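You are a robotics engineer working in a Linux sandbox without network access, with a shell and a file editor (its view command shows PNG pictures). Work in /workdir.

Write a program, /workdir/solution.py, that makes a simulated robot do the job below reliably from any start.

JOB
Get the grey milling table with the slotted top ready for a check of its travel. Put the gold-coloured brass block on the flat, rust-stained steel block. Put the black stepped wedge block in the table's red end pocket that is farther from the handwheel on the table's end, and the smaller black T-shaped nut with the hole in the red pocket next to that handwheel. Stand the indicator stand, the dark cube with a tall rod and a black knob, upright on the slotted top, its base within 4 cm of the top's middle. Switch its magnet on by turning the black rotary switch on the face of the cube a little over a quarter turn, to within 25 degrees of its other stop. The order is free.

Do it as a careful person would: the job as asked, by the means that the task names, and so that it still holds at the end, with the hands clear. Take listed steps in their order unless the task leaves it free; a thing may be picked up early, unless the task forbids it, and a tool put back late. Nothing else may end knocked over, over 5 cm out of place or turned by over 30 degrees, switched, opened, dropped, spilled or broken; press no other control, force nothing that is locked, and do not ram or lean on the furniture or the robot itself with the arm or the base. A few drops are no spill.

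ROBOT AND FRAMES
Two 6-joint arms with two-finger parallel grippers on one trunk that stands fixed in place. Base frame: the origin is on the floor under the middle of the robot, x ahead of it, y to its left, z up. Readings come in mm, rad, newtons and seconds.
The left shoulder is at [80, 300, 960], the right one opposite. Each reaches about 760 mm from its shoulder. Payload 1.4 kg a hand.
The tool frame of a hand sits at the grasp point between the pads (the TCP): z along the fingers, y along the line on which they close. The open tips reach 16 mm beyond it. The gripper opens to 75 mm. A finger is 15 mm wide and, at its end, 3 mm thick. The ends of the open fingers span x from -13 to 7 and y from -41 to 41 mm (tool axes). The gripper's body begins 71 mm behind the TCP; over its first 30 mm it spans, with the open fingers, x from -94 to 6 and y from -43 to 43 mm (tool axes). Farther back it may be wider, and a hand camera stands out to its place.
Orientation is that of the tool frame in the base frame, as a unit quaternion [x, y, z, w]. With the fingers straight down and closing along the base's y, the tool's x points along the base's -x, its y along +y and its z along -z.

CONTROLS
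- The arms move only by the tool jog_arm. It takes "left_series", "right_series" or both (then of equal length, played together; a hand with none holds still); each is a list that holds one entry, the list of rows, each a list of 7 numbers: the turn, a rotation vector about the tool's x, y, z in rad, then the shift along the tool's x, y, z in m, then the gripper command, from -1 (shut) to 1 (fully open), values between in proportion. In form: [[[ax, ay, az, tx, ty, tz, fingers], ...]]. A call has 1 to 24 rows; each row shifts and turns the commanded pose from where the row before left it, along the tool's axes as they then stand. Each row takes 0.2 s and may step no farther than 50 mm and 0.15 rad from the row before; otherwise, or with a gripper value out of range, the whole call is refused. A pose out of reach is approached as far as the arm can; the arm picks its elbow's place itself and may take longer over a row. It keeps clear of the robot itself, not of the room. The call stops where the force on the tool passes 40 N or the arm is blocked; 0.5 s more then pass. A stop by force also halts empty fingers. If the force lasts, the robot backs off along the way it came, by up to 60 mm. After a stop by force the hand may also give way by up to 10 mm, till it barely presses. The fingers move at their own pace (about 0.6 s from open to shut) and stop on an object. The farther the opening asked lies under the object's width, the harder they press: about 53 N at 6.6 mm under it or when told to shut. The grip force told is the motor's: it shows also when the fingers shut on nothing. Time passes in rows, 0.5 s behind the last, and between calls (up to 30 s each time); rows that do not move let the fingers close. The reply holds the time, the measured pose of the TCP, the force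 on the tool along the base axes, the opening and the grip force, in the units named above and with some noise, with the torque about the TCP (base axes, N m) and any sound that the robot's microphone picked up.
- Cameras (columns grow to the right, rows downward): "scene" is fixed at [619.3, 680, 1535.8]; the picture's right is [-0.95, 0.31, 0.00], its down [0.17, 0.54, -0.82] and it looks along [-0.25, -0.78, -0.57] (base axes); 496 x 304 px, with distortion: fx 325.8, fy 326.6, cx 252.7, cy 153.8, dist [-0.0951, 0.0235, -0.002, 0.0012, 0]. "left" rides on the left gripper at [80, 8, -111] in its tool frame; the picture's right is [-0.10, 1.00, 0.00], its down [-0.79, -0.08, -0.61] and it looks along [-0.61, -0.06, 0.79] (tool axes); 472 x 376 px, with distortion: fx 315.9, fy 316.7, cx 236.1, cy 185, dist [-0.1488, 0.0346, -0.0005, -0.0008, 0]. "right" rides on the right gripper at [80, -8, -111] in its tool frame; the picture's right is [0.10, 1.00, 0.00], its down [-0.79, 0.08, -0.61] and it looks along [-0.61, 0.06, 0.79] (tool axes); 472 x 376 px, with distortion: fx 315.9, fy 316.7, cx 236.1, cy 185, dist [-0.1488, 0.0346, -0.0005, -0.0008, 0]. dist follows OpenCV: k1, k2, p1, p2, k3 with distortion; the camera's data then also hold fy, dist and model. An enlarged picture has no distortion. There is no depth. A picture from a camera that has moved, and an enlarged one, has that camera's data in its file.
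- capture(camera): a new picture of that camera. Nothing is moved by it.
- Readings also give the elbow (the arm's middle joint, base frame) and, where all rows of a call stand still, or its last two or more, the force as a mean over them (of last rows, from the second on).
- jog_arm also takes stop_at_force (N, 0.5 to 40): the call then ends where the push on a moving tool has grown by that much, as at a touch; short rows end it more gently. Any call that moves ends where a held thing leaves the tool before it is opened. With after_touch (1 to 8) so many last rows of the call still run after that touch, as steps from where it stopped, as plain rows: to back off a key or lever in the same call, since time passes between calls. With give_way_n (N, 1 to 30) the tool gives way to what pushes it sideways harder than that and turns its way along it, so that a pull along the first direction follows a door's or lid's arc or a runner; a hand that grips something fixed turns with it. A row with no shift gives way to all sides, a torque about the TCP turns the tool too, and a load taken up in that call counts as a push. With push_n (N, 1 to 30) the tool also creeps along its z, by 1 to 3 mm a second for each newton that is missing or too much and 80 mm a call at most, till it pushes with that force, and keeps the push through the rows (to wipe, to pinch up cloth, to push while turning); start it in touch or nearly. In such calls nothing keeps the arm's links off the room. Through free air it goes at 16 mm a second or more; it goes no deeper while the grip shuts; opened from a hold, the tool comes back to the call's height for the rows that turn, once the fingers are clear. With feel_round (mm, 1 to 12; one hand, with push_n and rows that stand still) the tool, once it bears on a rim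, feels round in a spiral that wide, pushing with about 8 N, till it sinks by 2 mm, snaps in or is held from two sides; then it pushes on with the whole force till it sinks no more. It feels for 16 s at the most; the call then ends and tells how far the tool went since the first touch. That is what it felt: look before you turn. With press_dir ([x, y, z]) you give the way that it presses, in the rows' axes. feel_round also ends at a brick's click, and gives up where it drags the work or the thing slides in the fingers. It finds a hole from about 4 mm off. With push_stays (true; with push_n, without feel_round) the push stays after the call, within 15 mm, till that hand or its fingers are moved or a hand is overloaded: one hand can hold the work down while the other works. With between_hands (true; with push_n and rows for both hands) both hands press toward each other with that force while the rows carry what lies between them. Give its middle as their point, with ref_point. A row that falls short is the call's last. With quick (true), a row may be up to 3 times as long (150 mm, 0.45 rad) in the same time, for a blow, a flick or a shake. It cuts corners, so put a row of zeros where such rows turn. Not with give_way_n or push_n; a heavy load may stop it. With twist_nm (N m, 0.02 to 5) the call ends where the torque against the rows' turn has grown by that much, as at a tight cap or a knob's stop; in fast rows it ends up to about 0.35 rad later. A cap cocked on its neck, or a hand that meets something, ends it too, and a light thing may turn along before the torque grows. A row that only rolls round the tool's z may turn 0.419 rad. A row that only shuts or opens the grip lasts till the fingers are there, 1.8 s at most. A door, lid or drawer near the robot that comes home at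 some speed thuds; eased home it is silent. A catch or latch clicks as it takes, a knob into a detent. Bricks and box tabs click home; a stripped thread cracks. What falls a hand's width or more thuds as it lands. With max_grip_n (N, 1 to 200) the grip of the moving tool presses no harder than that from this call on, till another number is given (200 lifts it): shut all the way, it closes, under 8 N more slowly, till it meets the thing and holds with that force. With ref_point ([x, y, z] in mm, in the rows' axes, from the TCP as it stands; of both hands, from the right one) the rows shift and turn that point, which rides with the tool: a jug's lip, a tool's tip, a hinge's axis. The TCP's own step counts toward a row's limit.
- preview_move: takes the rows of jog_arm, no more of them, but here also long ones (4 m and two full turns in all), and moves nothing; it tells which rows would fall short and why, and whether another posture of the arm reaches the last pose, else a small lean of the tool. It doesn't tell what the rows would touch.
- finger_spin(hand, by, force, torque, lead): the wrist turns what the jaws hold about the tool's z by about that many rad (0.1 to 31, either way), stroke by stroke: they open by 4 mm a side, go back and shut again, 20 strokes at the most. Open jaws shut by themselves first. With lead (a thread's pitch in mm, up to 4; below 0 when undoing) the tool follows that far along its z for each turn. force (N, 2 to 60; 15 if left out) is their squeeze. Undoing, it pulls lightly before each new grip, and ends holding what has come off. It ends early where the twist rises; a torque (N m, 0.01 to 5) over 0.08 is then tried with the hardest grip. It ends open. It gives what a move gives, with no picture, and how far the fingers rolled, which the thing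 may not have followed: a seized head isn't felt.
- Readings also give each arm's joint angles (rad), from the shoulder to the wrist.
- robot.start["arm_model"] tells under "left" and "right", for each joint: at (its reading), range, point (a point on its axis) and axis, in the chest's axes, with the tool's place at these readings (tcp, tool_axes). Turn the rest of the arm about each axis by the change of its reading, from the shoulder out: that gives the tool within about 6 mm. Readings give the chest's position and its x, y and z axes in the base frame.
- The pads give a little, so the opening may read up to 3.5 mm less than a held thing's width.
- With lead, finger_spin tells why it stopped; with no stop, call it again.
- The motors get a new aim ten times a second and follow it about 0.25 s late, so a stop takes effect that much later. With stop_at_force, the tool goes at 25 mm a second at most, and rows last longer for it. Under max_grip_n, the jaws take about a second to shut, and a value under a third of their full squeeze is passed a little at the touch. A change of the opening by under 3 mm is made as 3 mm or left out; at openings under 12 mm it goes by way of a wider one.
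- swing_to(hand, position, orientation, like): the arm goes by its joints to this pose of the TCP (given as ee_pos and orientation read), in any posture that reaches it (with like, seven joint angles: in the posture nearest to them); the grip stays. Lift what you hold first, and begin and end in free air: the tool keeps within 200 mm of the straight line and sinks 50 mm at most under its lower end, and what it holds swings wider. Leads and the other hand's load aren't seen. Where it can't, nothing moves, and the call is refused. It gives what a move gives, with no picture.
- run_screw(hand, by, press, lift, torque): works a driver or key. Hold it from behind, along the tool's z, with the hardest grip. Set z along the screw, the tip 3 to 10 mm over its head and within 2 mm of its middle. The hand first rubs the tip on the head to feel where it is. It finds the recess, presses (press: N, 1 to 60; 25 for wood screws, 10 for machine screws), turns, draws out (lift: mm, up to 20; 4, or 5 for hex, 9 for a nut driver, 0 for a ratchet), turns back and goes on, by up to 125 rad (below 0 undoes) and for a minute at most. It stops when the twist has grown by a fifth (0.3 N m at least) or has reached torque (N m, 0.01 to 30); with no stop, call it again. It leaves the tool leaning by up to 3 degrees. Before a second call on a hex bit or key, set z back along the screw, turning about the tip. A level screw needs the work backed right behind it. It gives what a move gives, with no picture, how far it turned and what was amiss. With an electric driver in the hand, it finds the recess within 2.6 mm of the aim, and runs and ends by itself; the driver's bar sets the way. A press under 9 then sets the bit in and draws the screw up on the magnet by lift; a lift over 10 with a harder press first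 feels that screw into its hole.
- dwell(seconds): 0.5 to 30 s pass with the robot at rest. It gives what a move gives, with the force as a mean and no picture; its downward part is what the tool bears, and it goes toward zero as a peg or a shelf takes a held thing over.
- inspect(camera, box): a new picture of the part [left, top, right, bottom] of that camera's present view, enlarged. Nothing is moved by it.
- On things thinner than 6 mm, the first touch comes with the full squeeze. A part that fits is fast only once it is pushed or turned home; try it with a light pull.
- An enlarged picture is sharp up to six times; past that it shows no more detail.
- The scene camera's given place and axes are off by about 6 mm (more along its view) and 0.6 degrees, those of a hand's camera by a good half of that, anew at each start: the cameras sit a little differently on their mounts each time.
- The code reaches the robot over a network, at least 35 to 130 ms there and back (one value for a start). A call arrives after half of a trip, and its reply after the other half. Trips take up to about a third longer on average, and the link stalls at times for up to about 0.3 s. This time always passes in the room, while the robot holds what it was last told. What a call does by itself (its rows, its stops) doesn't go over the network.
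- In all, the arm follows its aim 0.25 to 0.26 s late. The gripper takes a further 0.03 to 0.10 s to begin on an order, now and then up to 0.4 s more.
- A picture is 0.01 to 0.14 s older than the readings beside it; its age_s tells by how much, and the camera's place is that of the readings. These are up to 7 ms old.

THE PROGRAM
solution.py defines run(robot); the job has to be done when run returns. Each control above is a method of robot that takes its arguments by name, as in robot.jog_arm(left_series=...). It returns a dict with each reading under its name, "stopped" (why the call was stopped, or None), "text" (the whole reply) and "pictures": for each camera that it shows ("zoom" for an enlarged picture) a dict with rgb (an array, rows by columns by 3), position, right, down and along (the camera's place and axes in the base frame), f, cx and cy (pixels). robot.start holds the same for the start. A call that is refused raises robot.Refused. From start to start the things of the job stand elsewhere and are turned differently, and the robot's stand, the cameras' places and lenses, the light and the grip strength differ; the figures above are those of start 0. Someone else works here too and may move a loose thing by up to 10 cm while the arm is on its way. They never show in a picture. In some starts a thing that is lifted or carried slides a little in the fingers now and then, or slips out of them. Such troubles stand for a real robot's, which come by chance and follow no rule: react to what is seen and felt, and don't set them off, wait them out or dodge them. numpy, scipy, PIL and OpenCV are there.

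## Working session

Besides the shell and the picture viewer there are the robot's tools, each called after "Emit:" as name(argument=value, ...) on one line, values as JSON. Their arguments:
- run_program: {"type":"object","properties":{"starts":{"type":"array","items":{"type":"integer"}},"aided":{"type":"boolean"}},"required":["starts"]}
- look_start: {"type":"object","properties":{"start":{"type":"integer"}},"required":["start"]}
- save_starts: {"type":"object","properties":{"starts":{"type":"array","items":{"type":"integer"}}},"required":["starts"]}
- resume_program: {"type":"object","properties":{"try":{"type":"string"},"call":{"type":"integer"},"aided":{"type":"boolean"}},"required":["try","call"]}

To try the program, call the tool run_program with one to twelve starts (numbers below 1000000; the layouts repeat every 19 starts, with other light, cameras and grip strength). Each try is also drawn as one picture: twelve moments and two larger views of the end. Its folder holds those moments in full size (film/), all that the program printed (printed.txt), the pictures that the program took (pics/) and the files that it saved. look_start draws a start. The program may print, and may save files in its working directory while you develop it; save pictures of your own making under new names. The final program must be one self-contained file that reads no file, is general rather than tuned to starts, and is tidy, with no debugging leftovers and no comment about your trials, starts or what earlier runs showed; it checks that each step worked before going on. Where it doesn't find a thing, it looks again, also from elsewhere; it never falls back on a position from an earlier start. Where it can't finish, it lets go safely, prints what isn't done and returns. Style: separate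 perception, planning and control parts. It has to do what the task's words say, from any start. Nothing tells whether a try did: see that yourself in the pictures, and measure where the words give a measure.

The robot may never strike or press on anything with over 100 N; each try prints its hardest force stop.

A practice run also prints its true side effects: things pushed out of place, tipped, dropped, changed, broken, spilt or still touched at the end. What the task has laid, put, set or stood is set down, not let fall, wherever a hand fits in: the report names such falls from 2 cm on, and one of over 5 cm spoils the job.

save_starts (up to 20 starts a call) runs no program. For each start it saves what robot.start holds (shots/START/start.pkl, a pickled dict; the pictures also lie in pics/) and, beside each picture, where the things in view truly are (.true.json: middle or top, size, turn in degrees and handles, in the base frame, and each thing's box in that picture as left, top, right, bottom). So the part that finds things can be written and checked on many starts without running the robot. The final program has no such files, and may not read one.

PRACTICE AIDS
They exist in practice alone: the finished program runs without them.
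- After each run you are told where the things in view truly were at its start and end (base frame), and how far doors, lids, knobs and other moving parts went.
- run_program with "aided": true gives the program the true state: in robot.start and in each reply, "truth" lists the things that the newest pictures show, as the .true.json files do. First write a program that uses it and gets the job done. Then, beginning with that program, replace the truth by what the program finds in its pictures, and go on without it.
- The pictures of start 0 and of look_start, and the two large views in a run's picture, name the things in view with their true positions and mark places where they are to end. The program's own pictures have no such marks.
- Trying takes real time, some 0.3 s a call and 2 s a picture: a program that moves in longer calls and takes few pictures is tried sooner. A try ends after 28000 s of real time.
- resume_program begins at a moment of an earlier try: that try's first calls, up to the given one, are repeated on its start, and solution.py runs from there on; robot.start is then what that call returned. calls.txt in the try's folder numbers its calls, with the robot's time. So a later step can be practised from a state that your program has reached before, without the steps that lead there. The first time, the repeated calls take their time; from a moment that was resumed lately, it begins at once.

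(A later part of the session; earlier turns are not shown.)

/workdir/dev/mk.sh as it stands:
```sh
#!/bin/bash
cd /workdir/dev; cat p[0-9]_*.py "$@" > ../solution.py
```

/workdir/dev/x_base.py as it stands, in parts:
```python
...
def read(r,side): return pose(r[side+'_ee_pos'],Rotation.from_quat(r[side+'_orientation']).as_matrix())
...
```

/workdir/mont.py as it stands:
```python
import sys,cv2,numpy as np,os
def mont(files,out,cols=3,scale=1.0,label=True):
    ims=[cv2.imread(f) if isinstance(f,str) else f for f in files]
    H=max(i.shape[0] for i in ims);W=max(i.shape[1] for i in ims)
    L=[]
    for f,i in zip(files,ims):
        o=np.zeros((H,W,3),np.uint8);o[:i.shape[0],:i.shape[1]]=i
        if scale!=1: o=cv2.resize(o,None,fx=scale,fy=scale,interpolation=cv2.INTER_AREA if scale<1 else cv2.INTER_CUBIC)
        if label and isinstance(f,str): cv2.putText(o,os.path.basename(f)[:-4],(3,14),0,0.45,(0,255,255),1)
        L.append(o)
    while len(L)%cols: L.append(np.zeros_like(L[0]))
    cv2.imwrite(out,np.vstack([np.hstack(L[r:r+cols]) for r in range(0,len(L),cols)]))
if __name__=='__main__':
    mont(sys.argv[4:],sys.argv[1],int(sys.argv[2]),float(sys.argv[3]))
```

```bash
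cd /workdir/dev; cat p4_fit.py p5_find.py
```

```text
RIM_COLOUR = np.array([-0.5, 1.5, 0.0], np.float32)


def edge_strength(kind, slopes, outer):
    """How much the relative colour slopes across an edge look like that kind of edge."""
    if kind == "rim":
        return np.maximum(-slopes @ RIM_COLOUR, 0)
    size = np.sqrt((slopes * slopes).mean(-1))
    if kind == "dark":
        return np.where(outer, np.maximum(np.maximum(slopes[..., 1], slopes[..., 0] - slopes[..., 1]), 0), size)
    return size


@dataclass
class Target:
    """A shape in a view. Both poses are functions of the fitted parameters."""
    view: View
    shape: Shape
    frame: object
    camera: object
    kind: str = "any"
    clear: float = 0.03       # the strength from which an edge counts as seen
    blockers: list = field(default_factory=list)
    background: tuple = None  # pixels and normals of edges that are there without the shape


def match_edges(target, parameters, width):
    """For each visible edge point: the best edge of the picture within width pixels across it."""
    view, frame = target.view, target.frame(parameters)
    view.pose = target.camera(parameters)
    spacing = np.clip(4 / view.scale(frame[:3, 3]), 1.0, 4.0)
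    outline = outline_of(view, target.shape, frame, spacing, target.blockers)
    pixels, normals = view.project(place(frame, outline.points)), outline.normals
    steps = np.arange(-width - 2, width + 3)
    taps = (pixels[:, None, None] + steps[:, None, None] * normals[:, None, None]
            + np.arange(-2, 3)[:, None] * (normals[:, ::-1] * [1, -1])[:, None, None])
    colours = lookup(view.smooth, np.clip(taps, 0, view.size - 1)).mean(2)
    slopes = (colours[:, 2:] - colours[:, :-2]) / 2 / (colours.mean((1, 2))[:, None, None] + 20)
    strength = edge_strength(target.kind, slopes, outline.outer[:, None])
    before, at, after = strength[:, :-2], strength[:, 1:-1], strength[:, 2:]
    steps = steps[2:-2]
    merit = at / (at + target.clear) * np.exp(-0.5 * (steps / width) ** 2) * ((at >= before) & (at > after))
    best = (np.arange(len(merit)), merit.argmax(1))
    before, at, after = before[best], at[best], after[best]
    offset = steps[best[1]] + np.clip(0.5 * (before - after) / np.minimum(before - 2 * at + after, -1e-6), -1, 1)
    weight = at ** 2 / (at ** 2 + target.clear ** 2) * (merit[best] > 0)
    shares = outline.weights
    if target.background is not None:
        known, known_normals = target.background
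        alike = (cdist(pixels, known) < 3.5) & (np.abs(normals @ known_normals.T) > 0.94)
        shares = shares * np.where(alike.any(1), 0.1, 1)
        shares /= max(shares.sum(), 0.5)
    return outline.points, normals, pixels + offset[:, None] * normals, weight * shares


@dataclass
class Fit:
    parameters: np.ndarray
    covariance: np.ndarray
    support: list     # for each target, the share of its visible edges that the picture bears out
    counts: list      # for each target, the number of its visible edge points


EDGE_NOISE = 1.5      # pixels; generous, because neighbouring edge points err alike


def fit_edges(targets, prior, start=None, widths=(6, 4, 3, 2)):
    """Robust least squares on edge distances. The prior has mean zero and that covariance."""
    firmness, probe = np.linalg.inv(prior), np.diag(np.sqrt(np.diag(prior)) * 1e-3)
    parameters = np.zeros(len(prior)) if start is None else np.array(start, float)

    def distances(values):
        return np.concatenate([((t.view.project(place(t.frame(values), points), t.camera(values)) - found)
                                * normals).sum(1) for t, (points, normals, found, _) in zip(targets, matches)])

    for width in widths:
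        matches = [match_edges(target, parameters, width) for target in targets]
        strength = np.concatenate([match[3] * len(match[3]) for match in matches])
        errors = distances(parameters)
        slopes = np.stack([(distances(parameters + step) - errors) / step.sum() for step in probe], 1)
        change = np.zeros(len(prior))
        for tolerance in np.geomspace(width, max(width / 4, 0.6), 6):
            weights = strength / (1 + ((errors + slopes @ change) / tolerance) ** 2) ** 2 / EDGE_NOISE ** 2
            normal = slopes.T @ (slopes * weights[:, None]) + firmness
            change = -np.linalg.solve(normal, slopes.T @ (weights * errors) + firmness @ parameters)
        parameters = parameters + change
    counts = [len(match[3]) for match in matches]
    support = []
    for target, match, errors in zip(targets, matches, np.split(distances(parameters), np.cumsum(counts)[:-1])):
        target.view.pose = target.camera(parameters)
        tolerance = np.clip(0.8 * target.view.scale(target.frame(parameters)[:3, 3]), 1.2, 1.8)
        support.append((match[3] / (1 + (errors / tolerance) ** 4)).sum())
    return Fit(parameters, np.linalg.inv(normal), support, counts)


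DIRECTIONS = 16


def edge_maps(view, kind, clear, blur):
    """For inner and silhouette edges and each direction: how edge-like every pixel is, from 0 to 1."""
    if (kind, clear) not in view.maps:
        image = cv2.GaussianBlur(view.smooth, (0, 0), 0.6)
        level = cv2.GaussianBlur(view.smooth.mean(2), (0, 0), 4)[..., None] + 20
        across, down = (cv2.Sobel(image, -1, *order) / 8 / level for order in ((1, 0), (0, 1)))
        angles = (np.arange(DIRECTIONS) * 2 * np.pi / DIRECTIONS).astype(np.float32)
        slopes = [across * np.cos(angle) + down * np.sin(angle) for angle in angles]
        sideways = np.roll([edge_strength("any", slope, False) for slope in slopes], DIRECTIONS // 4, 0)
        strength = np.array([[edge_strength(kind, slope, outer) for slope in slopes] for outer in (False, True)])
        strength = np.maximum(strength - sideways, 0) ** 2
        view.maps[kind, clear] = np.pad(strength / (strength + np.float32(clear) ** 2), ((0, 0), (0, 0), (1, 1), (1, 1)))
    maps = view.maps[kind, clear]
    blurred = np.array([cv2.GaussianBlur(layer, (0, 0), blur) for layer in maps.reshape(-1, *maps.shape[2:])])
    blurred[:, [0, -1]], blurred[:, :, [0, -1]] = 0, 0
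    return blurred


def edge_response(maps, outline, pixels):
    """The mean edge response for each of a stack of placements of the outline's points in the picture."""
    layers, rows, columns = maps.shape
    angles = np.arctan2(outline.normals[:, 1], outline.normals[:, 0])
    layer = np.round(angles * DIRECTIONS / (2 * np.pi)).astype(int) % DIRECTIONS + DIRECTIONS * outline.outer
    column, row = (np.clip(pixels[..., i] + 1.5, 0, size - 1).astype(np.int32) for i, size in enumerate((columns, rows)))
    return maps.ravel()[(layer * rows + row) * columns + column] @ outline.weights.astype(np.float32)


def search_edges(target, prior, tries=4000):
    """Random search, from coarse to fine, for the parameters that lay the target's edges on the picture's."""
    view, zero, root = target.view, np.zeros(len(prior)), np.linalg.cholesky(prior)
    view.pose = target.camera(zero)
    frame = target.frame(zero)
    spacing = np.clip(7 / view.scale(frame[:3, 3]), 1.5, 10.0)
    outline = outline_of(view, target.shape, frame, spacing, target.blockers)
    if not len(outline.points):
        return zero
    pixels = np.array([view.project(place(target.frame(values), outline.points), target.camera(values))
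                       for values in (zero, *root.T / 100)])
    slopes = (pixels[1:] - pixels[0]) * 100
    across = (slopes * outline.normals).sum(-1)
    firmness = across @ across.T / len(outline.points)
    random, best, spread = np.random.default_rng(0), zero[None], 1.3 * np.eye(len(prior))
    for blur in [blur for blur in (6.0, 3.0) if np.trace(firmness) > (2 * blur) ** 2] + [1.5, 1.5]:
        samples = best[random.integers(len(best), size=tries)] + random.normal(size=(tries, len(prior))) @ spread.T
        response = edge_response(edge_maps(view, target.kind, target.clear, blur), outline,
                                 pixels[0] + np.tensordot(samples, slopes, 1))
        best = samples[np.argsort(0.004 * (samples ** 2).sum(1) - response / (response.max() + 1e-9))[:40]]
        spread = np.linalg.cholesky(np.linalg.inv(4 * np.eye(len(prior)) + len(prior) * firmness / blur ** 2))
    return root @ best[0]


def locate(targets, prior):
    """Fits the targets from where the first is expected and from where a search finds it; the better fit."""
    fits = [fit_edges(targets, prior, start) for start in (None, search_edges(targets[0], prior))]
    return max(fits, key=lambda fit: fit.support[0])


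def spreads(*values):
    """The covariance of independent parameters with these standard deviations."""
    return np.diag(np.square(np.hstack(values)))


# ---------------------------------------------------------------- perception: finding the table

def table_pattern(points):
    """1 on the red slots and pockets, 0 on the rest of the top, not a number beside it."""
    x, y = points[..., 0], points[..., 1]
    pockets = (np.abs(x) < POCKET_HALF) & (np.abs(y) > FAR_POCKET[0] + 4) & (np.abs(y) < FAR_POCKET[1])
    slots = (np.abs(x[..., None] - SLOTS).min(-1) < SLOT_HALF) & (np.abs(y) < FAR_POCKET[1])
    return np.where((np.abs(x) < TABLE_HALF[0]) & (np.abs(y) < TABLE_HALF[1]), pockets + 0.5 * (slots & ~pockets), np.nan)


def guess_table(view):
    """The level pose within reach at which the picture shows the table's red pattern best."""
    cell, red = 6.0, cv2.GaussianBlur(redness(view.smooth), (0, 0), 0.7)
    ahead, across, near = np.arange(150, 950, cell), span(700, cell), span(240, cell)
    floors = [np.c_[grid(ahead, across), np.full(len(ahead) * len(across), z)] for z in range(800, 1160, 40)]
    plans = [lookup(red, view.project(floor)).reshape(len(ahead), -1) for floor in floors]
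    best = (-np.inf, None)
    for yaw in np.arange(-90, 90, 4) * DEG:
        pattern = table_pattern(grid(near, near) @ turn(Z * yaw)[:2, :2]).reshape(len(near), -1)
        pattern = np.nan_to_num(pattern - np.nanmean(pattern)).astype(np.float32)
        for floor, plan in zip(floors, plans):
            response = cv2.filter2D(plan, -1, pattern / np.linalg.norm(pattern), borderType=cv2.BORDER_CONSTANT)
            if response.max() > best[0]:
                best = (response.max(), level_pose(*floor[response.argmax()], yaw))
    return best[1]


def table_targets(views, table, camera, blockers=()):
    """The rims in each view, and then the border in each."""
    return [Target(view, shape, table, camera, kind, 0.05, blockers)
            for shape, kind in ((TABLE_RIMS, "rim"), (TABLE_BORDER, "any")) for view in views]


def moved(frame, change):
    """The frame shifted by change[:3] and turned about the upright by change[3]."""
    return nudged(frame, np.r_[change[:3], 0, 0, change[3]])


# ---------------------------------------------------------------- perception: finding things

@dataclass
class Area:
    """A level rectangle on which a thing may rest."""
    frame: np.ndarray
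    half: tuple

    def spots(self, step):
        flat = grid(span(self.half[0], step), span(self.half[1], step))
        return place(self.frame, np.c_[flat, np.zeros(len(flat))])

    def corners(self, border, height):
        reach = np.add(self.half, border)
        return place(self.frame, box_corners((*-reach, 0), (*reach, height)))


@dataclass
class Sighting:
    frame: np.ndarray
    rest: np.ndarray
    quality: float     # from 0 to 1


NOTHING = Sighting(None, None, 0.0)


def better(*sightings):
    return max(sightings, key=lambda sighting: sighting.quality)


def guess_places(scene, view, thing, rests, area, count):
    """The placements in the area whose outlines suit the picture best, apart from those of other things."""
    scale = view.scale(area.frame[:3, 3])
    spots = area.spots(max(2.2 / scale, 1.0))
    spots = spots[view.contains(view.project(spots), -10)]
    for spot in [other.foot[:3, 3] for other in scene.others(thing)] + scene.decoys[thing]:
        spots = spots[np.linalg.norm(spots - spot, axis=1) > 18]
    if not len(spots):
        return []
    maps, guesses = edge_maps(view, thing.edges, thing.clear, 1.5), []
    colour = thing.colour(view.smooth * scene.tint(area.frame))
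    height = np.ptp(thing.shape.corners, axis=0).min() / 2
    core = lookup(cv2.blur(colour, (5, 5)), view.project(spots + Z * height))
    spots = spots[core >= min(0.3, core.max())]
    middle = spots[np.linalg.norm(spots - spots.mean(0), axis=1).argmin()]
    spacing = sum(np.ptp(thing.shape.corners, axis=0)) / 25
    for rest in rests:
        for yaw in np.arange(0, thing.period, 10 * DEG):
            frame = level_pose(*middle, yaw) @ rest
            outline = outline_of(view, thing.shape, frame, spacing)
            edges, inside = (view.project(place(frame, points) + (spots - middle)[:, None])
                             for points in (outline.points, thing.filling))
            response = edge_response(maps, outline, edges) * lookup(colour, inside).mean(1) ** 2
            guesses.append(Sighting(shifted(frame, spots[response.argmax()] - middle), rest, response.max()))
    chosen = []
    for guess in sorted(guesses, key=lambda guess: -guess.quality):
        changes = [difference(guess.frame, other.frame) for other in chosen]
        if all(np.linalg.norm(change[:3]) > 12 or np.linalg.norm(change[3:]) > 25 * DEG for change in changes):
            chosen.append(guess)
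    return chosen[:count]


def sighting_of(scene, view, thing, frame, rest, support):
    """Its quality is the support of the edges, lessened where the colour is wrong or little is in view."""
    points = place(frame, thing.filling)
    seen = view.sees(points, scene.blockers(thing), -0.5)
    if not seen.any():
        return NOTHING
    colours = lookup(view.smooth, view.project(points[seen])) * scene.tint(frame @ inverse(rest))
    return Sighting(frame, rest, support * min(thing.colour(colours).mean() / 0.9, 1) * min(seen.mean() / 0.3, 1))


def table_edges(view, table):
    """The pixels and normals of the table's own edges."""
    pixels, normals = [], []
    for shape in (TABLE_RIMS, TABLE_BORDER):
        outline = outline_of(view, shape, table, 2.0)
        pixels.append(view.project(place(table, outline.points)))
        normals.append(outline.normals)
    return np.vstack(pixels), np.vstack(normals)


def turned_round(sighting):
    frame = sighting.frame @ inverse(sighting.rest) @ level_pose(0, 0, 0, np.pi) @ sighting.rest
    return Sighting(frame, sighting.rest, 0.0)


def best_sighting(scene, view, thing, rests, area):
    """The best of a few guesses, each fitted to the picture."""
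    camera, background = view.pose, table_edges(view, scene.table)

    def refined(guess):
        target = Target(view, thing.shape, lambda change: moved(guess.frame, change), lambda _: camera,
                        thing.edges, thing.clear, scene.blockers(thing), background)
        fit = fit_edges([target], spreads(4, 4, 0.7, 8 * DEG), widths=(4, 3, 2))
        return sighting_of(scene, view, thing, target.frame(fit.parameters), guess.rest, fit.support[0])

    best = better(NOTHING, *map(refined, guess_places(scene, view, thing, rests, area, 5)))
    return better(best, refined(turned_round(best))) if best.quality and thing.period > np.pi else best


class SceneCamera:
    """The fixed camera. Its pose and the table's are fitted together and set the frame of all else."""

    def __init__(self, robot):
        self.robot = robot
        self.overview = None

    def zoom(self, points):
        """An enlarged picture that holds the points."""
        overview = self.overview
        pixels = np.clip(overview.project(points), 0, overview.size)
        low, high = pixels.min(0), pixels.max(0)
        size = np.ceil(np.clip(((high - low + 4) / overview.size).max(), 1 / 6, 1) * overview.size)
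        corner = np.clip(np.round((low + high - size) / 2), 0, overview.size - size)
        reply = self.robot.inspect(camera="scene", box=[int(value) for value in (*corner, *(corner + size))])
        view = View(reply["pictures"]["zoom"])
        view.pose = overview.pose @ inverse(overview.told) @ view.told
        return view

    def find_table(self):
        """The table's pose. Its ends differ by the widths of the pockets and the handwheel's green bearing."""
        self.overview = View(self.robot.capture(camera="scene")["pictures"]["scene"])
        told, guess = self.overview.told, guess_table(self.overview)
        whole = self.zoom(place(guess, box_corners((-90, -300, -20), (90, 300, 0))))
        targets = table_targets([whole], lambda change: moved(guess, change), lambda _: told)
        rough = moved(guess, locate(targets, spreads(20, 20, 25, 2.5 * DEG)).parameters)
        views = [self.zoom(Area(rough @ pose(Y * y), (85, 75)).corners(8, 5)) for y in (-150, 0, 150)]
        prior, options = spreads([6] * 3, [0.6 * DEG] * 3, [20] * 3, 2 * DEG), []
        for start in (rough, rough @ level_pose(0, 0, 0, np.pi)):
            targets = table_targets(views, lambda change: moved(start, change[6:]),
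                                    lambda change: nudged(told, change[:6]))
            fit = fit_edges(targets, prior, widths=(16, 12, 8, 6, 4, 3, 2))
            table, camera = moved(start, fit.parameters[6:]), nudged(told, fit.parameters[:6])
            green = greenness(lookup(whole.smooth, whole.project(place(table, BEARING_TOP), camera)))
            options.append((np.mean(fit.support[:3]), np.percentile(green, 75), table, camera))
        support, _, table, camera = max(options, key=lambda option: option[0] + option[1])
        if support < 0.6:
            raise Failure("the milling table was not found")
        self.overview.pose = camera
        return table


SURE, LIKELY = 0.65, 0.55     # qualities of a sighting


class Scene:
    """What is known of the table and the things, and the search for them with the fixed camera."""

    def __init__(self, robot):
        self.camera = SceneCamera(robot)
        self.table = None
        self.brass, self.steel, self.wedge, self.nut, self.stand = job_things()
        self.things = [self.stand, self.steel, self.brass, self.wedge, self.nut]
        self.decoys = {thing: [] for thing in self.things}     # spots where something else looks like it
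        self.switch_turned = 0.0
        self.pictures = {}

    def others(self, thing):
        return [other for other in self.things if other is not thing and other.frame is not None]

    def blockers(self, thing):
        return [(TABLE_SHAPE, self.table), *[(other.shape, other.frame) for other in self.others(thing)]]

    def level(self, foot):
        """The height over the table's top."""
        return foot[2, 3] - self.table[2, 3]

    def sunken(self, foot):
        return abs(self.level(foot) + POCKET_DEPTH) < 7

    def tint(self, foot):
        """What takes away the red that a pocket casts on a thing."""
        return np.float32([0.7 if self.sunken(foot) else 1, 1, 1])

    def area(self, x, y, z, *half):
        return Area(self.table @ pose((x, y, z)), half)

    def areas(self, thing):
        """Where the thing may be: the likelier areas, and the rest."""
        top = [self.area(0, y, 0, 85, 75) for y in (-150, 0, 150)]
        pockets = [self.area(0, np.mean(pocket), -POCKET_DEPTH, 65, 12) for pocket in (FAR_POCKET, NEAR_POCKET)]
        beside = [self.area(x, y, -TABLE_HEIGHT, 90, 90) for x, y in grid((-75, 105), (295, 475))]
        around = [self.area(x, y, -TABLE_HEIGHT, *half) for x, y, *half in (
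            (-75, 655, 90, 90), (105, 655, 90, 90), (-115, 140, 40, 70), (-115, -140, 40, 70),
            (160, 100, 80, 105), (160, -110, 80, 105))]
        if thing is self.steel or thing is self.stand:
            return beside, top + around
        if self.steel.frame is not None:
            pockets.append(Area(self.steel.frame @ pose(Z * STEEL_HEIGHT), (30, 22)))
        return top + pockets, beside + around

    def picture_of(self, area):
        key = tuple(area.frame[:3, 3].round())
        if key not in self.pictures:
            on_bench = self.level(area.frame) < 5 - TABLE_HEIGHT
            self.pictures[key] = self.camera.zoom(area.corners(20, 150 if on_bench else 30))
        self.pictures[key].maps.clear()
        return self.pictures[key]

    def examine(self, thing, frame, rest):
        """A close look at the place where the thing seems to be."""
        foot = frame @ inverse(rest)
        view = self.camera.zoom(np.vstack([thing.corners(frame), Area(foot, (0, 0)).corners(45, 0)]))
        return best_sighting(self, view, thing, [rest], Area(foot, (8, 8)))

    def search(self, thing, areas):
        """The best sighting in the areas; first of the thing upright, then of it tipped over."""
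        best = NOTHING
        for rests in (thing.rests[:1], thing.rests[1:]):
            if best.quality < SURE and rests:
                sightings = [best_sighting(self, self.picture_of(area), thing, rests, area) for area in areas]
                for sighting in sorted(sightings, key=lambda sighting: -sighting.quality)[:2]:
                    if sighting.quality > max(0.35, best.quality - 0.15):
                        best = better(best, self.examine(thing, sighting.frame, sighting.rest))
        return best


# ---------------------------------------------------------------- perception: the hand cameras

def hand_fixtures(mount, opening):
    return [(fingers_shape(opening), inverse(mount)), (PALM_SHAPE, inverse(mount))]


def measure_mount(view, tool, opening):
    """The camera's true pose in the tool's frame, from the fingers in its picture; None if they are unclear."""
    told = inverse(tool) @ view.told
    target = Target(view, fingers_shape(opening), lambda _: np.eye(4), lambda change: nudged(told, change),
                    blockers=[(PALM_SHAPE, np.eye(4))])
    fit = locate([target], spreads([3.5] * 3, [0.005] * 3))
    return nudged(told, fit.parameters) if fit.support[0] > 0.55 else None


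def fit_camera(view, doubt, table, blockers):
    """The correction of a hand camera's pose that the table's rims call for; None if they are unclear."""
    expected = view.pose
    fit = locate(table_targets([view], lambda _: table, lambda change: nudged(expected, change), blockers), doubt)
    view.pose = expected
    return fit if fit.counts[0] > 50 and fit.support[0] > 0.55 else None


def fit_thing(scene, view, doubt, thing, frame, spread):
    """The camera's pose and the thing's, fitted together; the thing is within about spread of the frame."""
    expected = view.pose
    target = Target(view, thing.shape, lambda change: moved(frame, change[6:]),
                    lambda change: nudged(expected, change[:6]), thing.edges, thing.clear, scene.blockers(thing))
    fit = locate([target], block_diag(doubt, spreads(spread, spread, 0.5, 1.5 * spread * DEG)))
    view.pose = target.camera(fit.parameters)
    sighting = sighting_of(scene, view, thing, target.frame(fit.parameters), thing.rest, fit.support[0])
    view.pose = expected
    return fit, sighting


def find_again(scene, view, doubt, thing):
    """Like fit_thing; the thing is taken to have moved only where that suits the picture clearly better."""
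    fit, sighting = fit_thing(scene, view, doubt, thing, thing.frame, 1.0)
    if sighting.quality < 0.8 or thing is scene.stand:
        nearby = best_sighting(scene, view, thing, [thing.rest], Area(thing.foot, (25, 25)))
        for frame in (thing.frame, nearby.frame)[:1 + (nearby.quality > LIKELY)]:
            other_fit, other = fit_thing(scene, view, doubt, thing, frame, 3.0)
            if other.quality > sighting.quality + 0.05:
                fit, sighting = other_fit, other
    return fit, sighting


def fit_load(view, thing, held, mount):
    """The pose in the tool's frame to which the held thing has slid; None if it is unclear or has not slid."""
    expected = view.pose
    target = Target(view, thing.shape, lambda change: nudged(held, np.array([change[0], 0, change[1], 0, change[2], 0])),
                    lambda _: mount, thing.edges, thing.clear)
    fits = [fit_edges([target], spreads(0.7, 0.7, DEG)), locate([target], spreads(4, 4, 8 * DEG))]
    view.pose = expected
    return target.frame(fits[1].parameters) if fits[1].support[0] > max(LIKELY, fits[0].support[0] + 0.08) else None


def fit_switch(view, stand):
    """How far the switch is turned, the stand's pose corrected by the blade's place, and the edges' support."""
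    camera, options = view.pose, []
    for guess in np.arange(0, SWITCH_TRAVEL + 0.1, 12.5 * DEG):
        target = Target(view, BLADE_SHAPE, lambda change: blade_pose(shifted(stand, change[:3]), guess + change[3]),
                        lambda _: camera, "any", 0.02)
        fit = fit_edges([target], spreads(1, 1, 1, 8 * DEG))
        options.append((fit.support[0], guess + fit.parameters[3], shifted(stand, fit.parameters[:3])))
    support, turned, stand = max(options, key=lambda option: option[0])
    return turned, stand, support
```

```bash
cd /workdir/dev; cat p6_arm.py x_debug.py u6.py lib.py; ls ../runs
```

```text
# ---------------------------------------------------------------- planning: the arm

JOINTS = [0, 1, 3, 4, 5, 6]     # the third of the seven readings belongs to no joint
STRAIGHT = np.array([0, 0, np.pi / 2, 0, np.pi / 2, 0])    # upper arm up, the rest pointing ahead


def rotate_about(axis, angles):
    cross = np.cross(np.eye(3), axis)
    return (np.eye(3) + np.sin(angles)[..., None, None] * cross
            + (1 - np.cos(angles))[..., None, None] * (cross @ cross))


class Arm:
    """Kinematics of one arm. All methods take single values or stacks of them."""

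    def __init__(self, start, side):
        self.footing, self.offsets = np.eye(4), np.zeros(6)
        model = start["arm_model"][side]
        chest = pose(start["chest position"], np.transpose(start["chest axes"]))
        self.limits = np.array(model["range"])[JOINTS]
        self.at = np.array(model["at"])[JOINTS]
        self.points = place(chest, np.array(model["point"])[JOINTS])
        self.axes = unit(np.array(model["axis"])[JOINTS] @ chest[:3, :3].T)
        self.tool = chest @ pose(model["tcp"], Rotation.from_matrix(np.transpose(model["tool_axes"])).as_matrix())
        self.tool, self.points, self.axes = self.chain(STRAIGHT)
        self.at = STRAIGHT
        self.base = self.points[0]
        self.wrist = np.array([self.points[4, 0], *self.points[5, 1:]])
        self.wrist_in_tool = place(inverse(self.tool), self.wrist)
        self.senses = np.sign([self.axes[0, 2], 1, 1, 1, self.axes[4, 2], self.axes[5, 0]])

    def corrected(self, errors):
        """This arm with its foot nudged by errors[:6] and errors[6:] added to its joint readings."""
        arm = copy.copy(self)
        arm.footing, arm.offsets = nudged(pose(self.base), errors[:6]) @ pose(-self.base), errors[6:]
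        return arm

    def chain(self, joints):
        """The tool's pose, and each joint's point and axis."""
        joints = np.asarray(joints, float) + self.offsets
        rotation = np.broadcast_to(self.footing[:3, :3], (*joints.shape[:-1], 3, 3))
        offset = np.broadcast_to(self.footing[:3, 3], (*joints.shape[:-1], 3))
        points, axes = [], []
        for i, (point, axis) in enumerate(zip(self.points, self.axes)):
            points.append(rotation @ point + offset)
            axes.append(rotation @ axis)
            rotation = rotation @ rotate_about(axis, joints[..., i] - self.at[i])
            offset = points[-1] - rotation @ point
        tool = np.zeros((*joints.shape[:-1], 4, 4))
        tool[..., :3, :3] = rotation @ self.tool[:3, :3]
        tool[..., :3, 3] = rotation @ self.tool[:3, 3] + offset
        tool[..., 3, 3] = 1
        return tool, np.stack(points, -2), np.stack(axes, -2)

    def forward(self, joints):
        return self.chain(joints)[0]

    def solve(self, tool):
        """Elbow-up joint angles for the pose, and the room (rad) left to the nearest joint limit."""
        tool = inverse(self.footing) @ tool
        x_axis, z_axis = tool[..., :3, 0], tool[..., :3, 2]
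        wrist = tool[..., :3, :3] @ self.wrist_in_tool + tool[..., :3, 3] - self.base
        swing = np.arctan2(wrist[..., 1], wrist[..., 0])
        outward = np.stack([np.cos(swing), np.sin(swing), 0 * swing], -1)
        pitch = np.arctan2(-z_axis[..., 2], (z_axis * outward).sum(-1))
        bend = np.arcsin(np.clip((z_axis * np.cross(Z, outward)).sum(-1), -1, 1))
        below = -np.sin(pitch)[..., None] * outward - np.cos(pitch)[..., None] * Z
        roll = np.arctan2((np.cross(below, x_axis) * z_axis).sum(-1), (below * x_axis).sum(-1))
        shoulder, elbow, knuckle = ((point - self.base) @ [1, 0, 1j] for point in self.points[1:4])
        goal = ((wrist * outward).sum(-1) + 1j * wrist[..., 2] - shoulder
                - (self.wrist[0] - self.points[3, 0]) * np.exp(-1j * pitch))
        upper, fore = elbow - shoulder, knuckle - elbow
        cosine = (abs(goal) ** 2 - abs(upper) ** 2 - abs(fore) ** 2) / (2 * abs(upper) * abs(fore))
        flex = np.arccos(np.clip(cosine, -1, 1))
        lean = np.angle(upper) - np.angle(goal / (abs(upper) + abs(fore) * np.exp(-1j * flex)))
        fold = flex - np.angle(upper / fore)
        angles = np.stack([swing, wrap(lean), fold, pitch - wrap(lean) - fold, bend, roll], -1)
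        joints = STRAIGHT + self.senses * angles - self.offsets
        room = np.minimum(joints - self.limits[:, 0], self.limits[:, 1] - joints).min(-1)
        return joints, np.minimum(room, np.where(cosine < 1, 0.5 * (flex - 0.15), 1 - cosine))


FINGERS_DOWN = np.diag([-1.0, 1.0, -1.0])


def tool_axes(heading, tilt, lean=0.0):
    """The fingers tilt from straight down toward the heading, the camera trailing; lean slopes the jaws."""
    heading, tilt, lean = np.broadcast_arrays(heading, tilt, lean)
    return rotate_about(Z, heading) @ rotate_about(X, lean) @ rotate_about(-Y, tilt) @ FINGERS_DOWN


def to_polar(arm, tool):
    """Bearing, radius and height about the arm's foot, heading from the bearing, tilt and lean."""
    x, y = tool[:2, 3] - arm.base[:2]
    heading, lean, pitch = Rotation.from_matrix(tool[:3, :3] @ FINGERS_DOWN).as_euler("ZXY")
    bearing = np.arctan2(y, x)
    return np.array([bearing, np.hypot(x, y), tool[2, 3], wrap(heading - bearing), -pitch, lean])


def from_polar(arm, polar):
    bearing, radius, height, heading, tilt, lean = np.moveaxis(np.asarray(polar, float), -1, 0)
    tool = np.tile(np.eye(4), (*bearing.shape, 1, 1))
    tool[..., :3, :3] = tool_axes(bearing + heading, tilt, lean)
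    tool[..., :3, 3] = np.stack([arm.base[0] + radius * np.cos(bearing),
                                 arm.base[1] + radius * np.sin(bearing), height], -1)
    return tool


# ---------------------------------------------------------------- planning: clearance

def finger_balls():
    """Balls (x, y from the pad, z, radius) that fill a finger."""
    balls, z = [], 14.5
    while z > -58:
        low, high, thick = (np.interp(-z, -FINGER_CUTS[:, 0], FINGER_CUTS[:, i]) for i in (1, 2, 3))
        radius = thick / 2
        count = int((high - low - thick) / max(1.5 * radius, 5)) + 2
        balls += [(x, radius, z, radius) for x in np.linspace(low + radius, high - radius, count)]
        z -= max(1.3 * radius, 4)
    return np.array([*balls, *[(x, 16, -62, 12) for x in (-78, -58, -38, -18, 0)]])


FINGER_BALLS = finger_balls()
BODY_BALLS = np.array([*[(x, y, -82, 14) for x, y in grid(np.linspace(-82, -6, 5), (-31, -10, 10, 31))],
                       *[(-44, 0, z, 32) for z in (-110, -135, -160)], (-82, 0, -108, 20),
                       *[(x, 0, -120, 9) for x in np.arange(-5, 70, 12)], (86, 0, -120, 20)])


def hand_balls(opening):
    """Balls that fill the hand, with a margin that grows with the distance from the tips."""
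    fingers = FINGER_BALLS + [0, opening / 2, 0, 0]
    balls = np.vstack([fingers, fingers * [1, -1, 1, 1], BODY_BALLS])
    balls[:, 3] += 0.04 * np.hypot(balls[:, 0], balls[:, 2] - TIP)
    return balls


def load_balls(thing, frame):
    """Points all over the thing at that pose, as balls without a radius."""
    points = []
    for low, high in thing.boxes:
        lattice = grid(*[np.linspace(a, b, int((b - a) / 16) + 2) for a, b in zip(low, high)])
        points.append(lattice[(np.isclose(lattice, low) | np.isclose(lattice, high)).any(1)])
    points = place(frame, np.vstack(points))
    return np.c_[points, np.zeros(len(points))]


def arm_balls(arm, joints):
    """Balls round the forearm and the wrist motors, in the base frame."""
    _, points, axes = arm.chain(joints)
    motor = axes[..., 4, :] * arm.senses[4]
    centres = [points[..., 2, :] + part * (points[..., 3, :] - points[..., 2, :]) for part in np.linspace(0, 1, 7)]
    centres += [points[..., 4, :] + reach * motor for reach in (-35, 0, 25)]
    centres.append((points[..., 3, :] + points[..., 4, :]) / 2)
    return np.stack(centres, -2), np.array([45.0] * 7 + [38.0] * 4)


@dataclass
class Block:
    """A box that is in the way."""
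    frame: np.ndarray
    low: tuple
    high: tuple
    margin: float = 0.0

    def distance(self, points):
        beyond = (np.abs(place(inverse(self.frame), points) - np.add(self.low, self.high) / 2)
                  - np.subtract(self.high, self.low) / 2)
        outside = np.maximum(beyond, 0)
        inside = np.minimum(np.maximum(np.maximum(beyond[..., 0], beyond[..., 1]), beyond[..., 2]), 0)
        return np.sqrt(np.einsum("...i,...i", outside, outside)) + inside - self.margin


FAR_ENOUGH = 40.0


def gaps(frames, balls, blocks):
    """For each of a stack of frames, the least gap between the blocks and the balls that ride in it."""
    centres = balls[:, :3] @ np.swapaxes(frames[:, :3, :3], 1, 2) + frames[:, None, :3, 3]
    middle = (balls[:, :3].min(0) + balls[:, :3].max(0)) / 2
    radius = (np.linalg.norm(balls[:, :3] - middle, axis=1) + balls[:, 3]).max()
    middles, least = frames[:, :3, :3] @ middle + frames[:, :3, 3], np.full(len(frames), FAR_ENOUGH)
    for block in blocks:
        near = block.distance(middles) - radius < least
        least[near] = np.minimum(least[near], (block.distance(centres[near]) - balls[:, 3]).min(1))
    return least


def clearance(arm, joints, balls, blocks):
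    """For each posture, the least gap between the blocks and the arm with these tool-frame balls."""
    links, radii = arm_balls(arm, joints)
    return np.min([gaps(arm.forward(joints), balls, blocks),
                   *[(block.distance(links) - radii).min(1) for block in blocks]], 0)


def furniture(table):
    """The milling table with its slides, wheels and screws, and the bench under it."""
    bench = -TABLE_HEIGHT
    return [*[Block(table, low, high) for low, high in TABLE_BOXES],
            Block(table, (-150, -215, bench - 60), (900, 1200, bench)),
            Block(table, (-135, -130, bench), (135, 135, -42), 4),
            Block(table, (-115, -60, bench), (-80, 65, -17), 6),
            Block(table, (-185, -45, -112), (-110, 60, -22), 8),
            Block(table, (-240, 20, -95), (-170, 55, -62), 8),
            Block(table, (-55, -245, -50), (55, -220, -3), 1),
            Block(table, (-45, -300, -68), (45, -262, 22), 6),
            Block(table, (0, -360, -65), (35, -290, -35), 8)]


def blocks_of(thing, frame, margin=3.0):
    return [Block(frame, low, high, margin) for low, high in thing.boxes]


# ---- development only
import pickle, time as _time, traceback
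np.set_printoptions(precision=1, suppress=True, linewidth=200)
NM={'brass block':'brass block','steel block':'steel block','wedge block':'step block','T-nut':'T-slot nut','indicator stand':'magnetic indicator stand'}
DBG={'n':0,'calls':0,'truth':{},'back':None,'t0':_time.time(),'job':None,'pics':0}
LOG=open('log.txt','w')
def log(*a): print('[%d %ds]'%(DBG['calls'],_time.time()-DBG['t0']),*a,file=LOG,flush=True)
def v6(d): return '%s %s'%(d[:3],d[3:]/DEG)
def draw(view,items,scale=1,gain=1.0):
    im=cv2.resize(np.clip(view.rgb[...,::-1]*gain,0,255).astype(np.uint8),None,fx=scale,fy=scale,interpolation=cv2.INTER_CUBIC)
    for k,(shape,frame) in enumerate(items):
        o=outline_of(view,shape,frame,max(0.5,5/scale/view.scale(frame[:3,3])))
        for p in view.project(place(frame,o.points)):
            x,y=((p+0.5)*scale-0.5).round().astype(int)
            if 0<=x<im.shape[1] and 0<=y<im.shape[0]: im[y,x]=[(0,255,0),(255,255,0),(0,255,255),(255,0,255)][k%4]
    return im
def keep(name,view,items,**extra):
    name='d%03d_%s'%(DBG['calls'],name); cv2.imwrite(name+'.png',draw(view,items))
    pickle.dump(dict(pic=view.raw,pose=view.pose,**extra),open(name+'.pkl','wb'))
def err(thing,frame):
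    t=DBG['truth'].get(NM[thing.name])
    if t is None or frame is None or DBG['back'] is None: return ''
    F=DBG['back']@frame; c=(thing.shape.corners.min(0)+thing.shape.corners.max(0))/2*[0,0,1]
    return 'err %s %.0f tilt %s'%(place(F,c)-t['centre'],wrap(yaw_of(F)-t['yaw']*DEG,thing.period)/DEG,t.get('tilt'))
class Spy:
    def __init__(s,robot): s.r=robot; s.start=robot.start; s.Refused=robot.Refused; s.note(robot.start)
    def note(s,r):
        for t in r.get('truth') or []: DBG['truth'][t['name']]=t
    def __getattr__(s,name):
        def call(**k):
            DBG['calls']+=1; r=getattr(s.r,name)(**k); s.note(r); DBG['reply']=r
            if r.get('stopped'): log('STOPPED',r['stopped'])
            for w in ('sound','thud','click'):
                if w in r['text']: log('SOUND',[l for l in r['text'].split('\n') if w in l]); break
            return r
        return call
def spy(owner,name,after=None,before=None):
    f=getattr(owner,name) if owner else globals()[name]
    def g(*a,**k):
        if before: before(*a,**k)
        r=f(*a,**k)
        if after: after(r,*a,**k)
        return r
    if owner: setattr(owner,name,g)
    else: globals()[name]=g
spy(View,'__init__',lambda r,s,p:setattr(s,'raw',p))
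def _table(T,cam):
    th=DBG['truth']
    if 'left red pocket' in th and 'right red pocket' in th:
        DBG['back']=pose((np.array(th['left red pocket']['top'])+th['right red pocket']['top'])/2+[0,0,16])@inverse(T)
    log('table',T[:3,3],'%.1f'%(yaw_of(T)/DEG)); pickle.dump(dict(table=T,camera=cam.overview.pose,told=cam.overview.told,truth=dict(th)),open('table.pkl','wb'))
spy(SceneCamera,'find_table',_table)
def _ex(r,s,thing,frame,rest): log('  examine',thing.name,'%.2f'%r.quality,'' if r.frame is None else place(inverse(s.table),r.frame[:3,3]),err(thing,r.frame))
spy(Scene,'examine',_ex)
def _zoom(view,s,points): pickle.dump(dict(pic=view.raw,pose=view.pose,points=points),open('z%03d.pkl'%DBG['calls'],'wb'))
spy(SceneCamera,'zoom',_zoom)
spy(Worker,'survey',lambda r,w:log('survey',[(t.name[:5],None if t.frame is None else (*place(inverse(w.scene.table),t.frame[:3,3]).round().astype(int).tolist(),round(yaw_of(t.frame)/DEG))) for t in w.scene.things]))
spy(None,'measure_mount',lambda r,view,tool,op:log('mount',None if r is None else r[:3,3]))
_locate=locate
def locate(t,p): DBG['fit']=f=_locate(t,p); return f
def _cam(r,view,doubt,table,blockers):
    f=DBG['fit']; log('  camera','OK' if r else 'NO','%.2f'%f.support[0],f.counts[0],v6(f.parameters),'sd',v6(np.sqrt(np.diag(doubt))))
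    e=view.pose; view.pose=nudged(e,f.parameters); keep('cam',view,[(TABLE_RIMS,table)],expected=e,doubt=doubt,table=table); view.pose=e
spy(None,'fit_camera',_cam)
def _thing(r,scene,view,doubt,thing):
    f,s=r; log('  thing',thing.name,'%.2f (%.2f)'%(s.quality,f.support[0]),f.counts[0],'cam',v6(f.parameters[:6]),'moved','' if s.frame is None else v6(difference(s.frame,thing.frame)),err(thing,s.frame))
    e=view.pose; view.pose=nudged(e,f.parameters[:6]); keep('thing',view,[(thing.shape,thing.frame if s.frame is None else s.frame)],expected=e,doubt=doubt,name_=thing.name,frame=thing.frame,found=s.frame); view.pose=e
spy(None,'find_again',_thing)
def _load(r,view,thing,held,mount):
    f=DBG['fit']; e=view.pose; tool=e@inverse(mount); log('  load','%.2f'%f.support[0],f.counts[0],f.parameters*[1,1,1/DEG],'SLID' if r is not None else '',err(thing,tool@(held if r is None else r)))
    keep('load',view,[(thing.shape,tool@held)]+([] if r is None else [(thing.shape,tool@r)]),held=held,mount=mount,name_=thing.name)
spy(None,'fit_load',_load)
def _sw(r,view,stand):
    log('  switch %.0f'%(r[0]/DEG),r[1][:3,3]-stand[:3,3],'%.2f'%r[2],'truth',DBG['truth'].get('magnet switch',{}).get('now')); keep('switch',view,[(BLADE_SHAPE,blade_pose(r[1],r[0]))],stand=stand)
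spy(None,'fit_switch',_sw)
def _send(r,s,commands,**k): log('    %s %d'%(s.side[0],len(commands)),'at',s.tool[:3,3],'miss',v6(difference(s.tool,s.aim)),'trim',s.trim/DEG,'open %.1f'%s.opening)
DATA=[]
def _data(r,s,commands,**k):
    R=DBG['reply']; DATA.append(dict(call=DBG['calls'],side=s.side,commands=list(commands),reading=s.reading,q=R[s.side+'_joint angles'],F=R[s.side+'_contact_force'],posture=s.posture,sense=s.sense,trim=s.trim,sag=s.sag(),borne=s.borne,T=R[s.side+'_ft_torque'],load=s.load and s.load.name,opening=s.opening,true=s.tool))
    pickle.dump(DATA,open('data.pkl','wb'))
spy(Hand,'send',_send); spy(Hand,'send',_data)
def _legs(l,scene,hands,thing,goals,spare):
    if not l: return log('plan',thing.name,'none',len(goals))
    T=scene.table; p=to_polar(l.hand.arm,thing.foot@l.grasp.tool)
    log('plan',thing.name,l.hand.side,'cost %.1f'%l.cost,'width',l.grasp.grip.width,'low',l.grasp.grip.lowest,'skew %.0f tilt %.0f head %.0f'%(l.grasp.skew/DEG,p[4]/DEG,p[3]/DEG),'to',place(inverse(T),l.site.foot[:3,3]),'%.0f'%(yaw_of(l.site.foot)/DEG),'goal' if any(l.site is g for g in goals) else 'stop')
spy(None,'next_leg',_legs)
for _n in ('take','lift','set_down','lower','release','turn_switch','calibrate','put_aside','look_over'):
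    spy(Worker,_n,before=lambda *a,_n=_n,**k:log('==',_n))
spy(Job,'__init__',lambda r,s,robot:DBG.__setitem__('job',s))
spy(Failure,'__init__',lambda r,s,*a:log('FAILURE',type(s).__name__,*a))
_run=run
def run(robot):
    try: _run(Spy(robot))
    except Exception: log(traceback.format_exc()); print(traceback.format_exc()[-600:])
    log('end')
from lib import *
import time
NM={'brass block':'brass block','steel block':'steel block','wedge block':'step block','T-nut':'T-slot nut','indicator stand':'magnetic indicator stand'}
def setup(n):
    class R: start=pickle.load(open(f'../shots/{n}/start.pkl','rb'))
    th=truth(json.load(open(f'../shots/{n}/pics/000_scene.true.json'))['things'])
    for k in ('left','right'):
        for a,b in truth(json.load(open(f'../shots/{n}/pics/000_{k}.true.json'))['things']).items(): th.setdefault(a,b)
    job=Job(R); sc=job.scene; sc.table=pose(np.array(th['slotted table top']['top'])+[0,4,0])
    for t in sc.things:
        tr=th.get(NM[t.name])
        if tr: t.frame=level_pose(*tr['centre'][:2],tr['foot_top_z'][0],tr['yaw']*DEG); t.rest=np.eye(4)
    for h in job.worker.hands: h.posture=h.arm.solve(park_pose(h))[0]; job.worker.calibrated.add(h)
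    return job
def dry(job):
    sc=job.scene; out=[]; w=job.worker; st={}
    def take(hand,thing,g): st.update(thing=thing,g=g)
    def set_down(hand,site):
        thing,g=st['thing'],st['g']; p=to_polar(hand.arm,thing.foot@g.tool); loc=place(inverse(sc.table),site.foot[:3,3])
        out.append('%s:%s%.0f/t%.0f%s%s>(%d,%d,%d)'%(thing.name[:3],hand.side[0],g.width,p[4]/DEG,'/s%.0f'%(g.skew/DEG) if g.skew else '','/narrow' if g.opening-g.width<20 else '',*loc[:2].round(),round(yaw_of(site.foot)/DEG)))
        thing.frame=site.foot@thing.rest
    def sw(hand,g): sc.switch_turned=2; out.append('sw:'+hand.side[0])
    w.take,w.set_down,w.lift,w.turn_switch=take,set_down,lambda h:0,sw
    try:
        while job.open_steps() and len(out)<12: job.advance()
    except Failure as f: out.append('FAIL %s %s'%(f,[s.needs[0].name for s in job.open_steps()]))
    return out
if __name__=='__main__':
  for n in map(int,sys.argv[1:]):
    t=time.time(); print(n,*dry(setup(n)),round(time.time()-t),flush=True)
import glob,os,pickle,sys,json
D=os.path.dirname(os.path.abspath(__file__))
for f in sorted(glob.glob(D+'/p[0-9]*_*.py')): exec(compile(open(f).read(),f,'exec'))
sys.path.insert(0,D+'/..')
from mont import mont
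np.set_printoptions(precision=2,suppress=True,linewidth=180)
def draw(view,items,scale=1,gain=1.0):
    im=cv2.resize(np.clip(view.rgb[...,::-1]*gain,0,255).astype(np.uint8),None,fx=scale,fy=scale,interpolation=cv2.INTER_CUBIC)
    for k,(shape,frame) in enumerate(items):
        o=outline_of(view,shape,frame,max(0.5,5/scale/view.scale(frame[:3,3])))
        for p in view.project(place(frame,o.points)):
            x,y=((p+0.5)*scale-0.5).round().astype(int)
            if 0<=x<im.shape[1] and 0<=y<im.shape[0]: im[y,x]=[(0,255,0),(255,255,0),(0,255,255),(255,0,255)][k%4]
    return im
def truth(lst): return {t['name']:t for t in lst}
002_start4
002_start9
003_start4
004_start0
005_start12
005_start14
005_start15
005_start16
005_start9
006_start15
006_start19
007_start6
008_start0
008_start6
008_start9
009_start0
009_start4
```

```bash
cd /workdir/dev; ./mk.sh x_debug.py; python3 -c "import ast;ast.parse(open('../solution.py').read())"
```

```text
(no output)
```

Emit:
run_program(starts=[4,6], aided=true)

```text
start 4: the program ran to its end; ended at 148 s after 73 calls; force stops 0; side effects: step block was let fall 3 cm into its place; picture: runs/010_start4/film.png
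truly, at the start (base frame, mm): brass block middle [430.0, -104.0, 990.0], turned 86.0 degrees; steel block middle [351.0, 53.0, 890.0], turned -6.0 degrees; step block middle [506.0, -203.0, 992.0], turned 120.0 degrees; left red pocket top [479.0, -31.0, 961.0], turned -90.0 degrees; T-slot nut middle [546.0, -299.0, 984.0], turned 143.0 degrees; right red pocket top [478.0, -419.0, 961.0], turned -90.0 degrees; magnetic indicator stand middle [453.0, 121.0, 992.0], turned -102.0 degrees; slotted table top top [478.0, -228.0, 977.0], turned -90.0 degrees; magnet switch middle [418.0, 128.0, 906.0], turned to 0.0 degrees (shut 0.0, open 100.0); stand clamp middle [453.0, 121.0, 1012.0], slid to -0.0 (shut -10.0, open 75.0); right wing screw middle [377.0, -266.0, 946.0], turned to -0.0 degrees (shut 0.0, open 180.0); stand arm middle [467.0, 122.0, 985.0], turned to -0.0 degrees (shut 0.0, open 360.0); end handwheel middle [478.0, -503.0, 954.0], turned to 0.6 degrees (shut 0.0, open 360.0); clamp knob middle [449.0, 92.0, 1012.0], turned to 180.0 degrees (shut 0.0, open 180.0); front handwheel middle [311.0, -214.0, 911.0], turned to -2.1 degrees (shut 0.0, open 360.0); end handwheel grip middle [496.0, -547.0, 927.0], turned to 0.1 degrees (shut 0.0, open 360.0)
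truly, at the end (base frame, mm): brass block middle [430.0, -104.0, 990.0], turned 86.0 degrees; steel block middle [351.0, 53.0, 890.0], turned -6.0 degrees; step block middle [500.0, -148.0, 992.0], turned 149.0 degrees; left red pocket top [479.0, -31.0, 961.0], turned -90.0 degrees; T-slot nut middle [481.0, -423.0, 968.0], turned -180.0 degrees; right red pocket top [478.0, -419.0, 961.0], turned -90.0 degrees; magnetic indicator stand middle [453.0, 121.0, 992.0], turned -102.0 degrees; slotted table top top [478.0, -228.0, 977.0], turned -90.0 degrees; magnet switch middle [418.0, 128.0, 906.0], turned to 0.0 degrees (shut 0.0, open 100.0); slotted table middle [478.0, -237.0, 960.0], slid to -0.0 (shut -95.0, open 115.0); saddle middle [478.0, -220.0, 931.0], slid to -0.0 (shut -25.0, open 75.0); cross slide table middle [457.0, -220.0, 905.0], turned -90.0 degrees; clamp knob middle [449.0, 92.0, 1012.0], turned to 180.0 degrees (shut 0.0, open 180.0); flange nut middle [689.0, -150.0, 890.0], turned 77.0 degrees; short clamp bolt middle [692.0, -134.0, 891.0], turned 77.0 degrees; front handwheel middle [311.0, -214.0, 911.0], turned to -2.1 degrees (shut 0.0, open 360.0)
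truly, parts that move: magnet switch turns from 0 (shut) to 100 (open) degrees: 0 at the start, 0 to 0 on the way, 0 at the end; stand clamp slides from -10 (shut) to 75 (open) mm: -0 at the start, -0 to -0 on the way, -0 at the end; right wing screw turns from 0 (shut) to 180 (open) degrees: -0 at the start, -0 to -0 on the way, 0 at the end; stand arm turns from 0 (shut) to 360 (open) degrees: -0 at the start, -0 to -0 on the way, -0 at the end; end handwheel turns from 0 (shut) to 360 (open) degrees: 0.6 at the start, 0.6 to 0.6 on the way, 0.6 at the end; clamp knob turns from 0 (shut) to 180 (open) degrees: 180 at the start, 180 to 180 on the way, 180 at the end; front handwheel turns from 0 (shut) to 360 (open) degrees: -2.1 at the start, -2.1 to -2.1 on the way, -2.1 at the end; end handwheel grip turns from 0 (shut) to 360 (open) degrees: 0.1 at the start, 0.1 to 0.1 on the way, 0.1 at the end
Looking anew: the T-nut is not where it was.
Looking anew: the right hand stopped in row 6 (right hand): the held thing left the tool; the commanded pose is now the measured one.
Not done: the wedge in the pocket farther from the handwheel.
Not done: the brass block on the steel block.
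Not done: the stand in the middle of the top.
Not done: the magnet switched on.

start 6: the program ran to its end; ended at 199 s after 101 calls; force stops 0; side effects: none; picture: runs/010_start6/film.png
truly, at the start (base frame, mm): brass block middle [470.0, 15.0, 990.0], turned -75.0 degrees; steel block middle [452.0, 308.0, 890.0], turned 118.0 degrees; step block middle [504.0, -39.0, 992.0], turned -49.0 degrees; left red pocket top [529.0, 119.0, 961.0], turned -90.0 degrees; T-slot nut middle [563.0, -184.0, 984.0], turned -88.0 degrees; right red pocket top [529.0, -269.0, 961.0], turned -90.0 degrees; magnetic indicator stand middle [541.0, 196.0, 992.0], turned -61.0 degrees; slotted table top top [529.0, -78.0, 977.0], turned -90.0 degrees; right wing screw middle [428.0, -116.0, 946.0], turned to 0.0 degrees (shut 0.0, open 180.0); end handwheel middle [528.0, -353.0, 954.0], turned to 0.5 degrees (shut 0.0, open 360.0); front handwheel middle [361.0, -64.0, 911.0], turned to -2.8 degrees (shut 0.0, open 360.0); front handwheel grip middle [318.0, -34.0, 898.0], turned to -0.9 degrees (shut 0.0, open 360.0); stand arm middle [551.0, 206.0, 985.0], turned to -0.0 degrees (shut 0.0, open 360.0); stand clamp middle [541.0, 196.0, 1012.0], slid to -0.0 (shut -10.0, open 75.0); cross slide table middle [507.0, -70.0, 905.0], turned -90.0 degrees; clamp knob middle [557.0, 172.0, 1012.0], turned to 180.0 degrees (shut 0.0, open 180.0)
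truly, at the end (base frame, mm): brass block middle [453.0, 307.0, 912.0], turned -136.0 degrees; steel block middle [452.0, 308.0, 890.0], turned 118.0 degrees; step block middle [527.0, 117.0, 976.0], turned -1.0 degrees; left red pocket top [529.0, 119.0, 961.0], turned -90.0 degrees; T-slot nut middle [479.0, -271.0, 968.0], turned -19.0 degrees; right red pocket top [529.0, -269.0, 961.0], turned -90.0 degrees; magnetic indicator stand middle [541.0, 196.0, 992.0], turned -61.0 degrees; slotted table top top [529.0, -78.0, 977.0], turned -90.0 degrees; stand clamp middle [541.0, 196.0, 1012.0], slid to -0.0 (shut -10.0, open 75.0); clamp knob middle [557.0, 172.0, 1012.0], turned to 180.0 degrees (shut 0.0, open 180.0); stand arm middle [551.0, 206.0, 985.0], turned to -0.0 degrees (shut 0.0, open 360.0); saddle middle [528.0, -70.0, 931.0], slid to -0.0 (shut -25.0, open 75.0); slotted table middle [529.0, -87.0, 960.0], slid to -0.0 (shut -95.0, open 115.0); cross slide table middle [507.0, -70.0, 905.0], turned -90.0 degrees; front handwheel middle [361.0, -64.0, 911.0], turned to -2.9 degrees (shut 0.0, open 360.0); grinder switch middle [786.0, 275.0, 905.0], turned to -12.0 degrees (shut -12.0, open 12.0)
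truly, parts that move: right wing screw turns from 0 (shut) to 180 (open) degrees: 0 at the start, 0 to 0 on the way, 0 at the end; end handwheel turns from 0 (shut) to 360 (open) degrees: 0.5 at the start, 0.5 to 0.5 on the way, 0.5 at the end; front handwheel turns from 0 (shut) to 360 (open) degrees: -2.8 at the start, -2.9 to -2.8 on the way, -2.9 at the end; front handwheel grip turns from 0 (shut) to 360 (open) degrees: -0.9 at the start, -0.9 to -0.9 on the way, -0.9 at the end; stand arm turns from 0 (shut) to 360 (open) degrees: -0 at the start, -0 to -0 on the way, -0 at the end; stand clamp slides from -10 (shut) to 75 (open) mm: -0 at the start, -0 to -0 on the way, -0 at the end; clamp knob turns from 0 (shut) to 180 (open) degrees: 180 at the start, 180 to 180 on the way, 180 at the end; slotted table slides from -95 (shut) to 115 (open) mm: -0 at the start, -0 to -0 on the way, -0 at the end
Looking anew: the indicator stand is not where it was.
Looking anew: the indicator stand is not where it was.
Not done: the stand in the middle of the top.
Not done: the magnet switched on.
```

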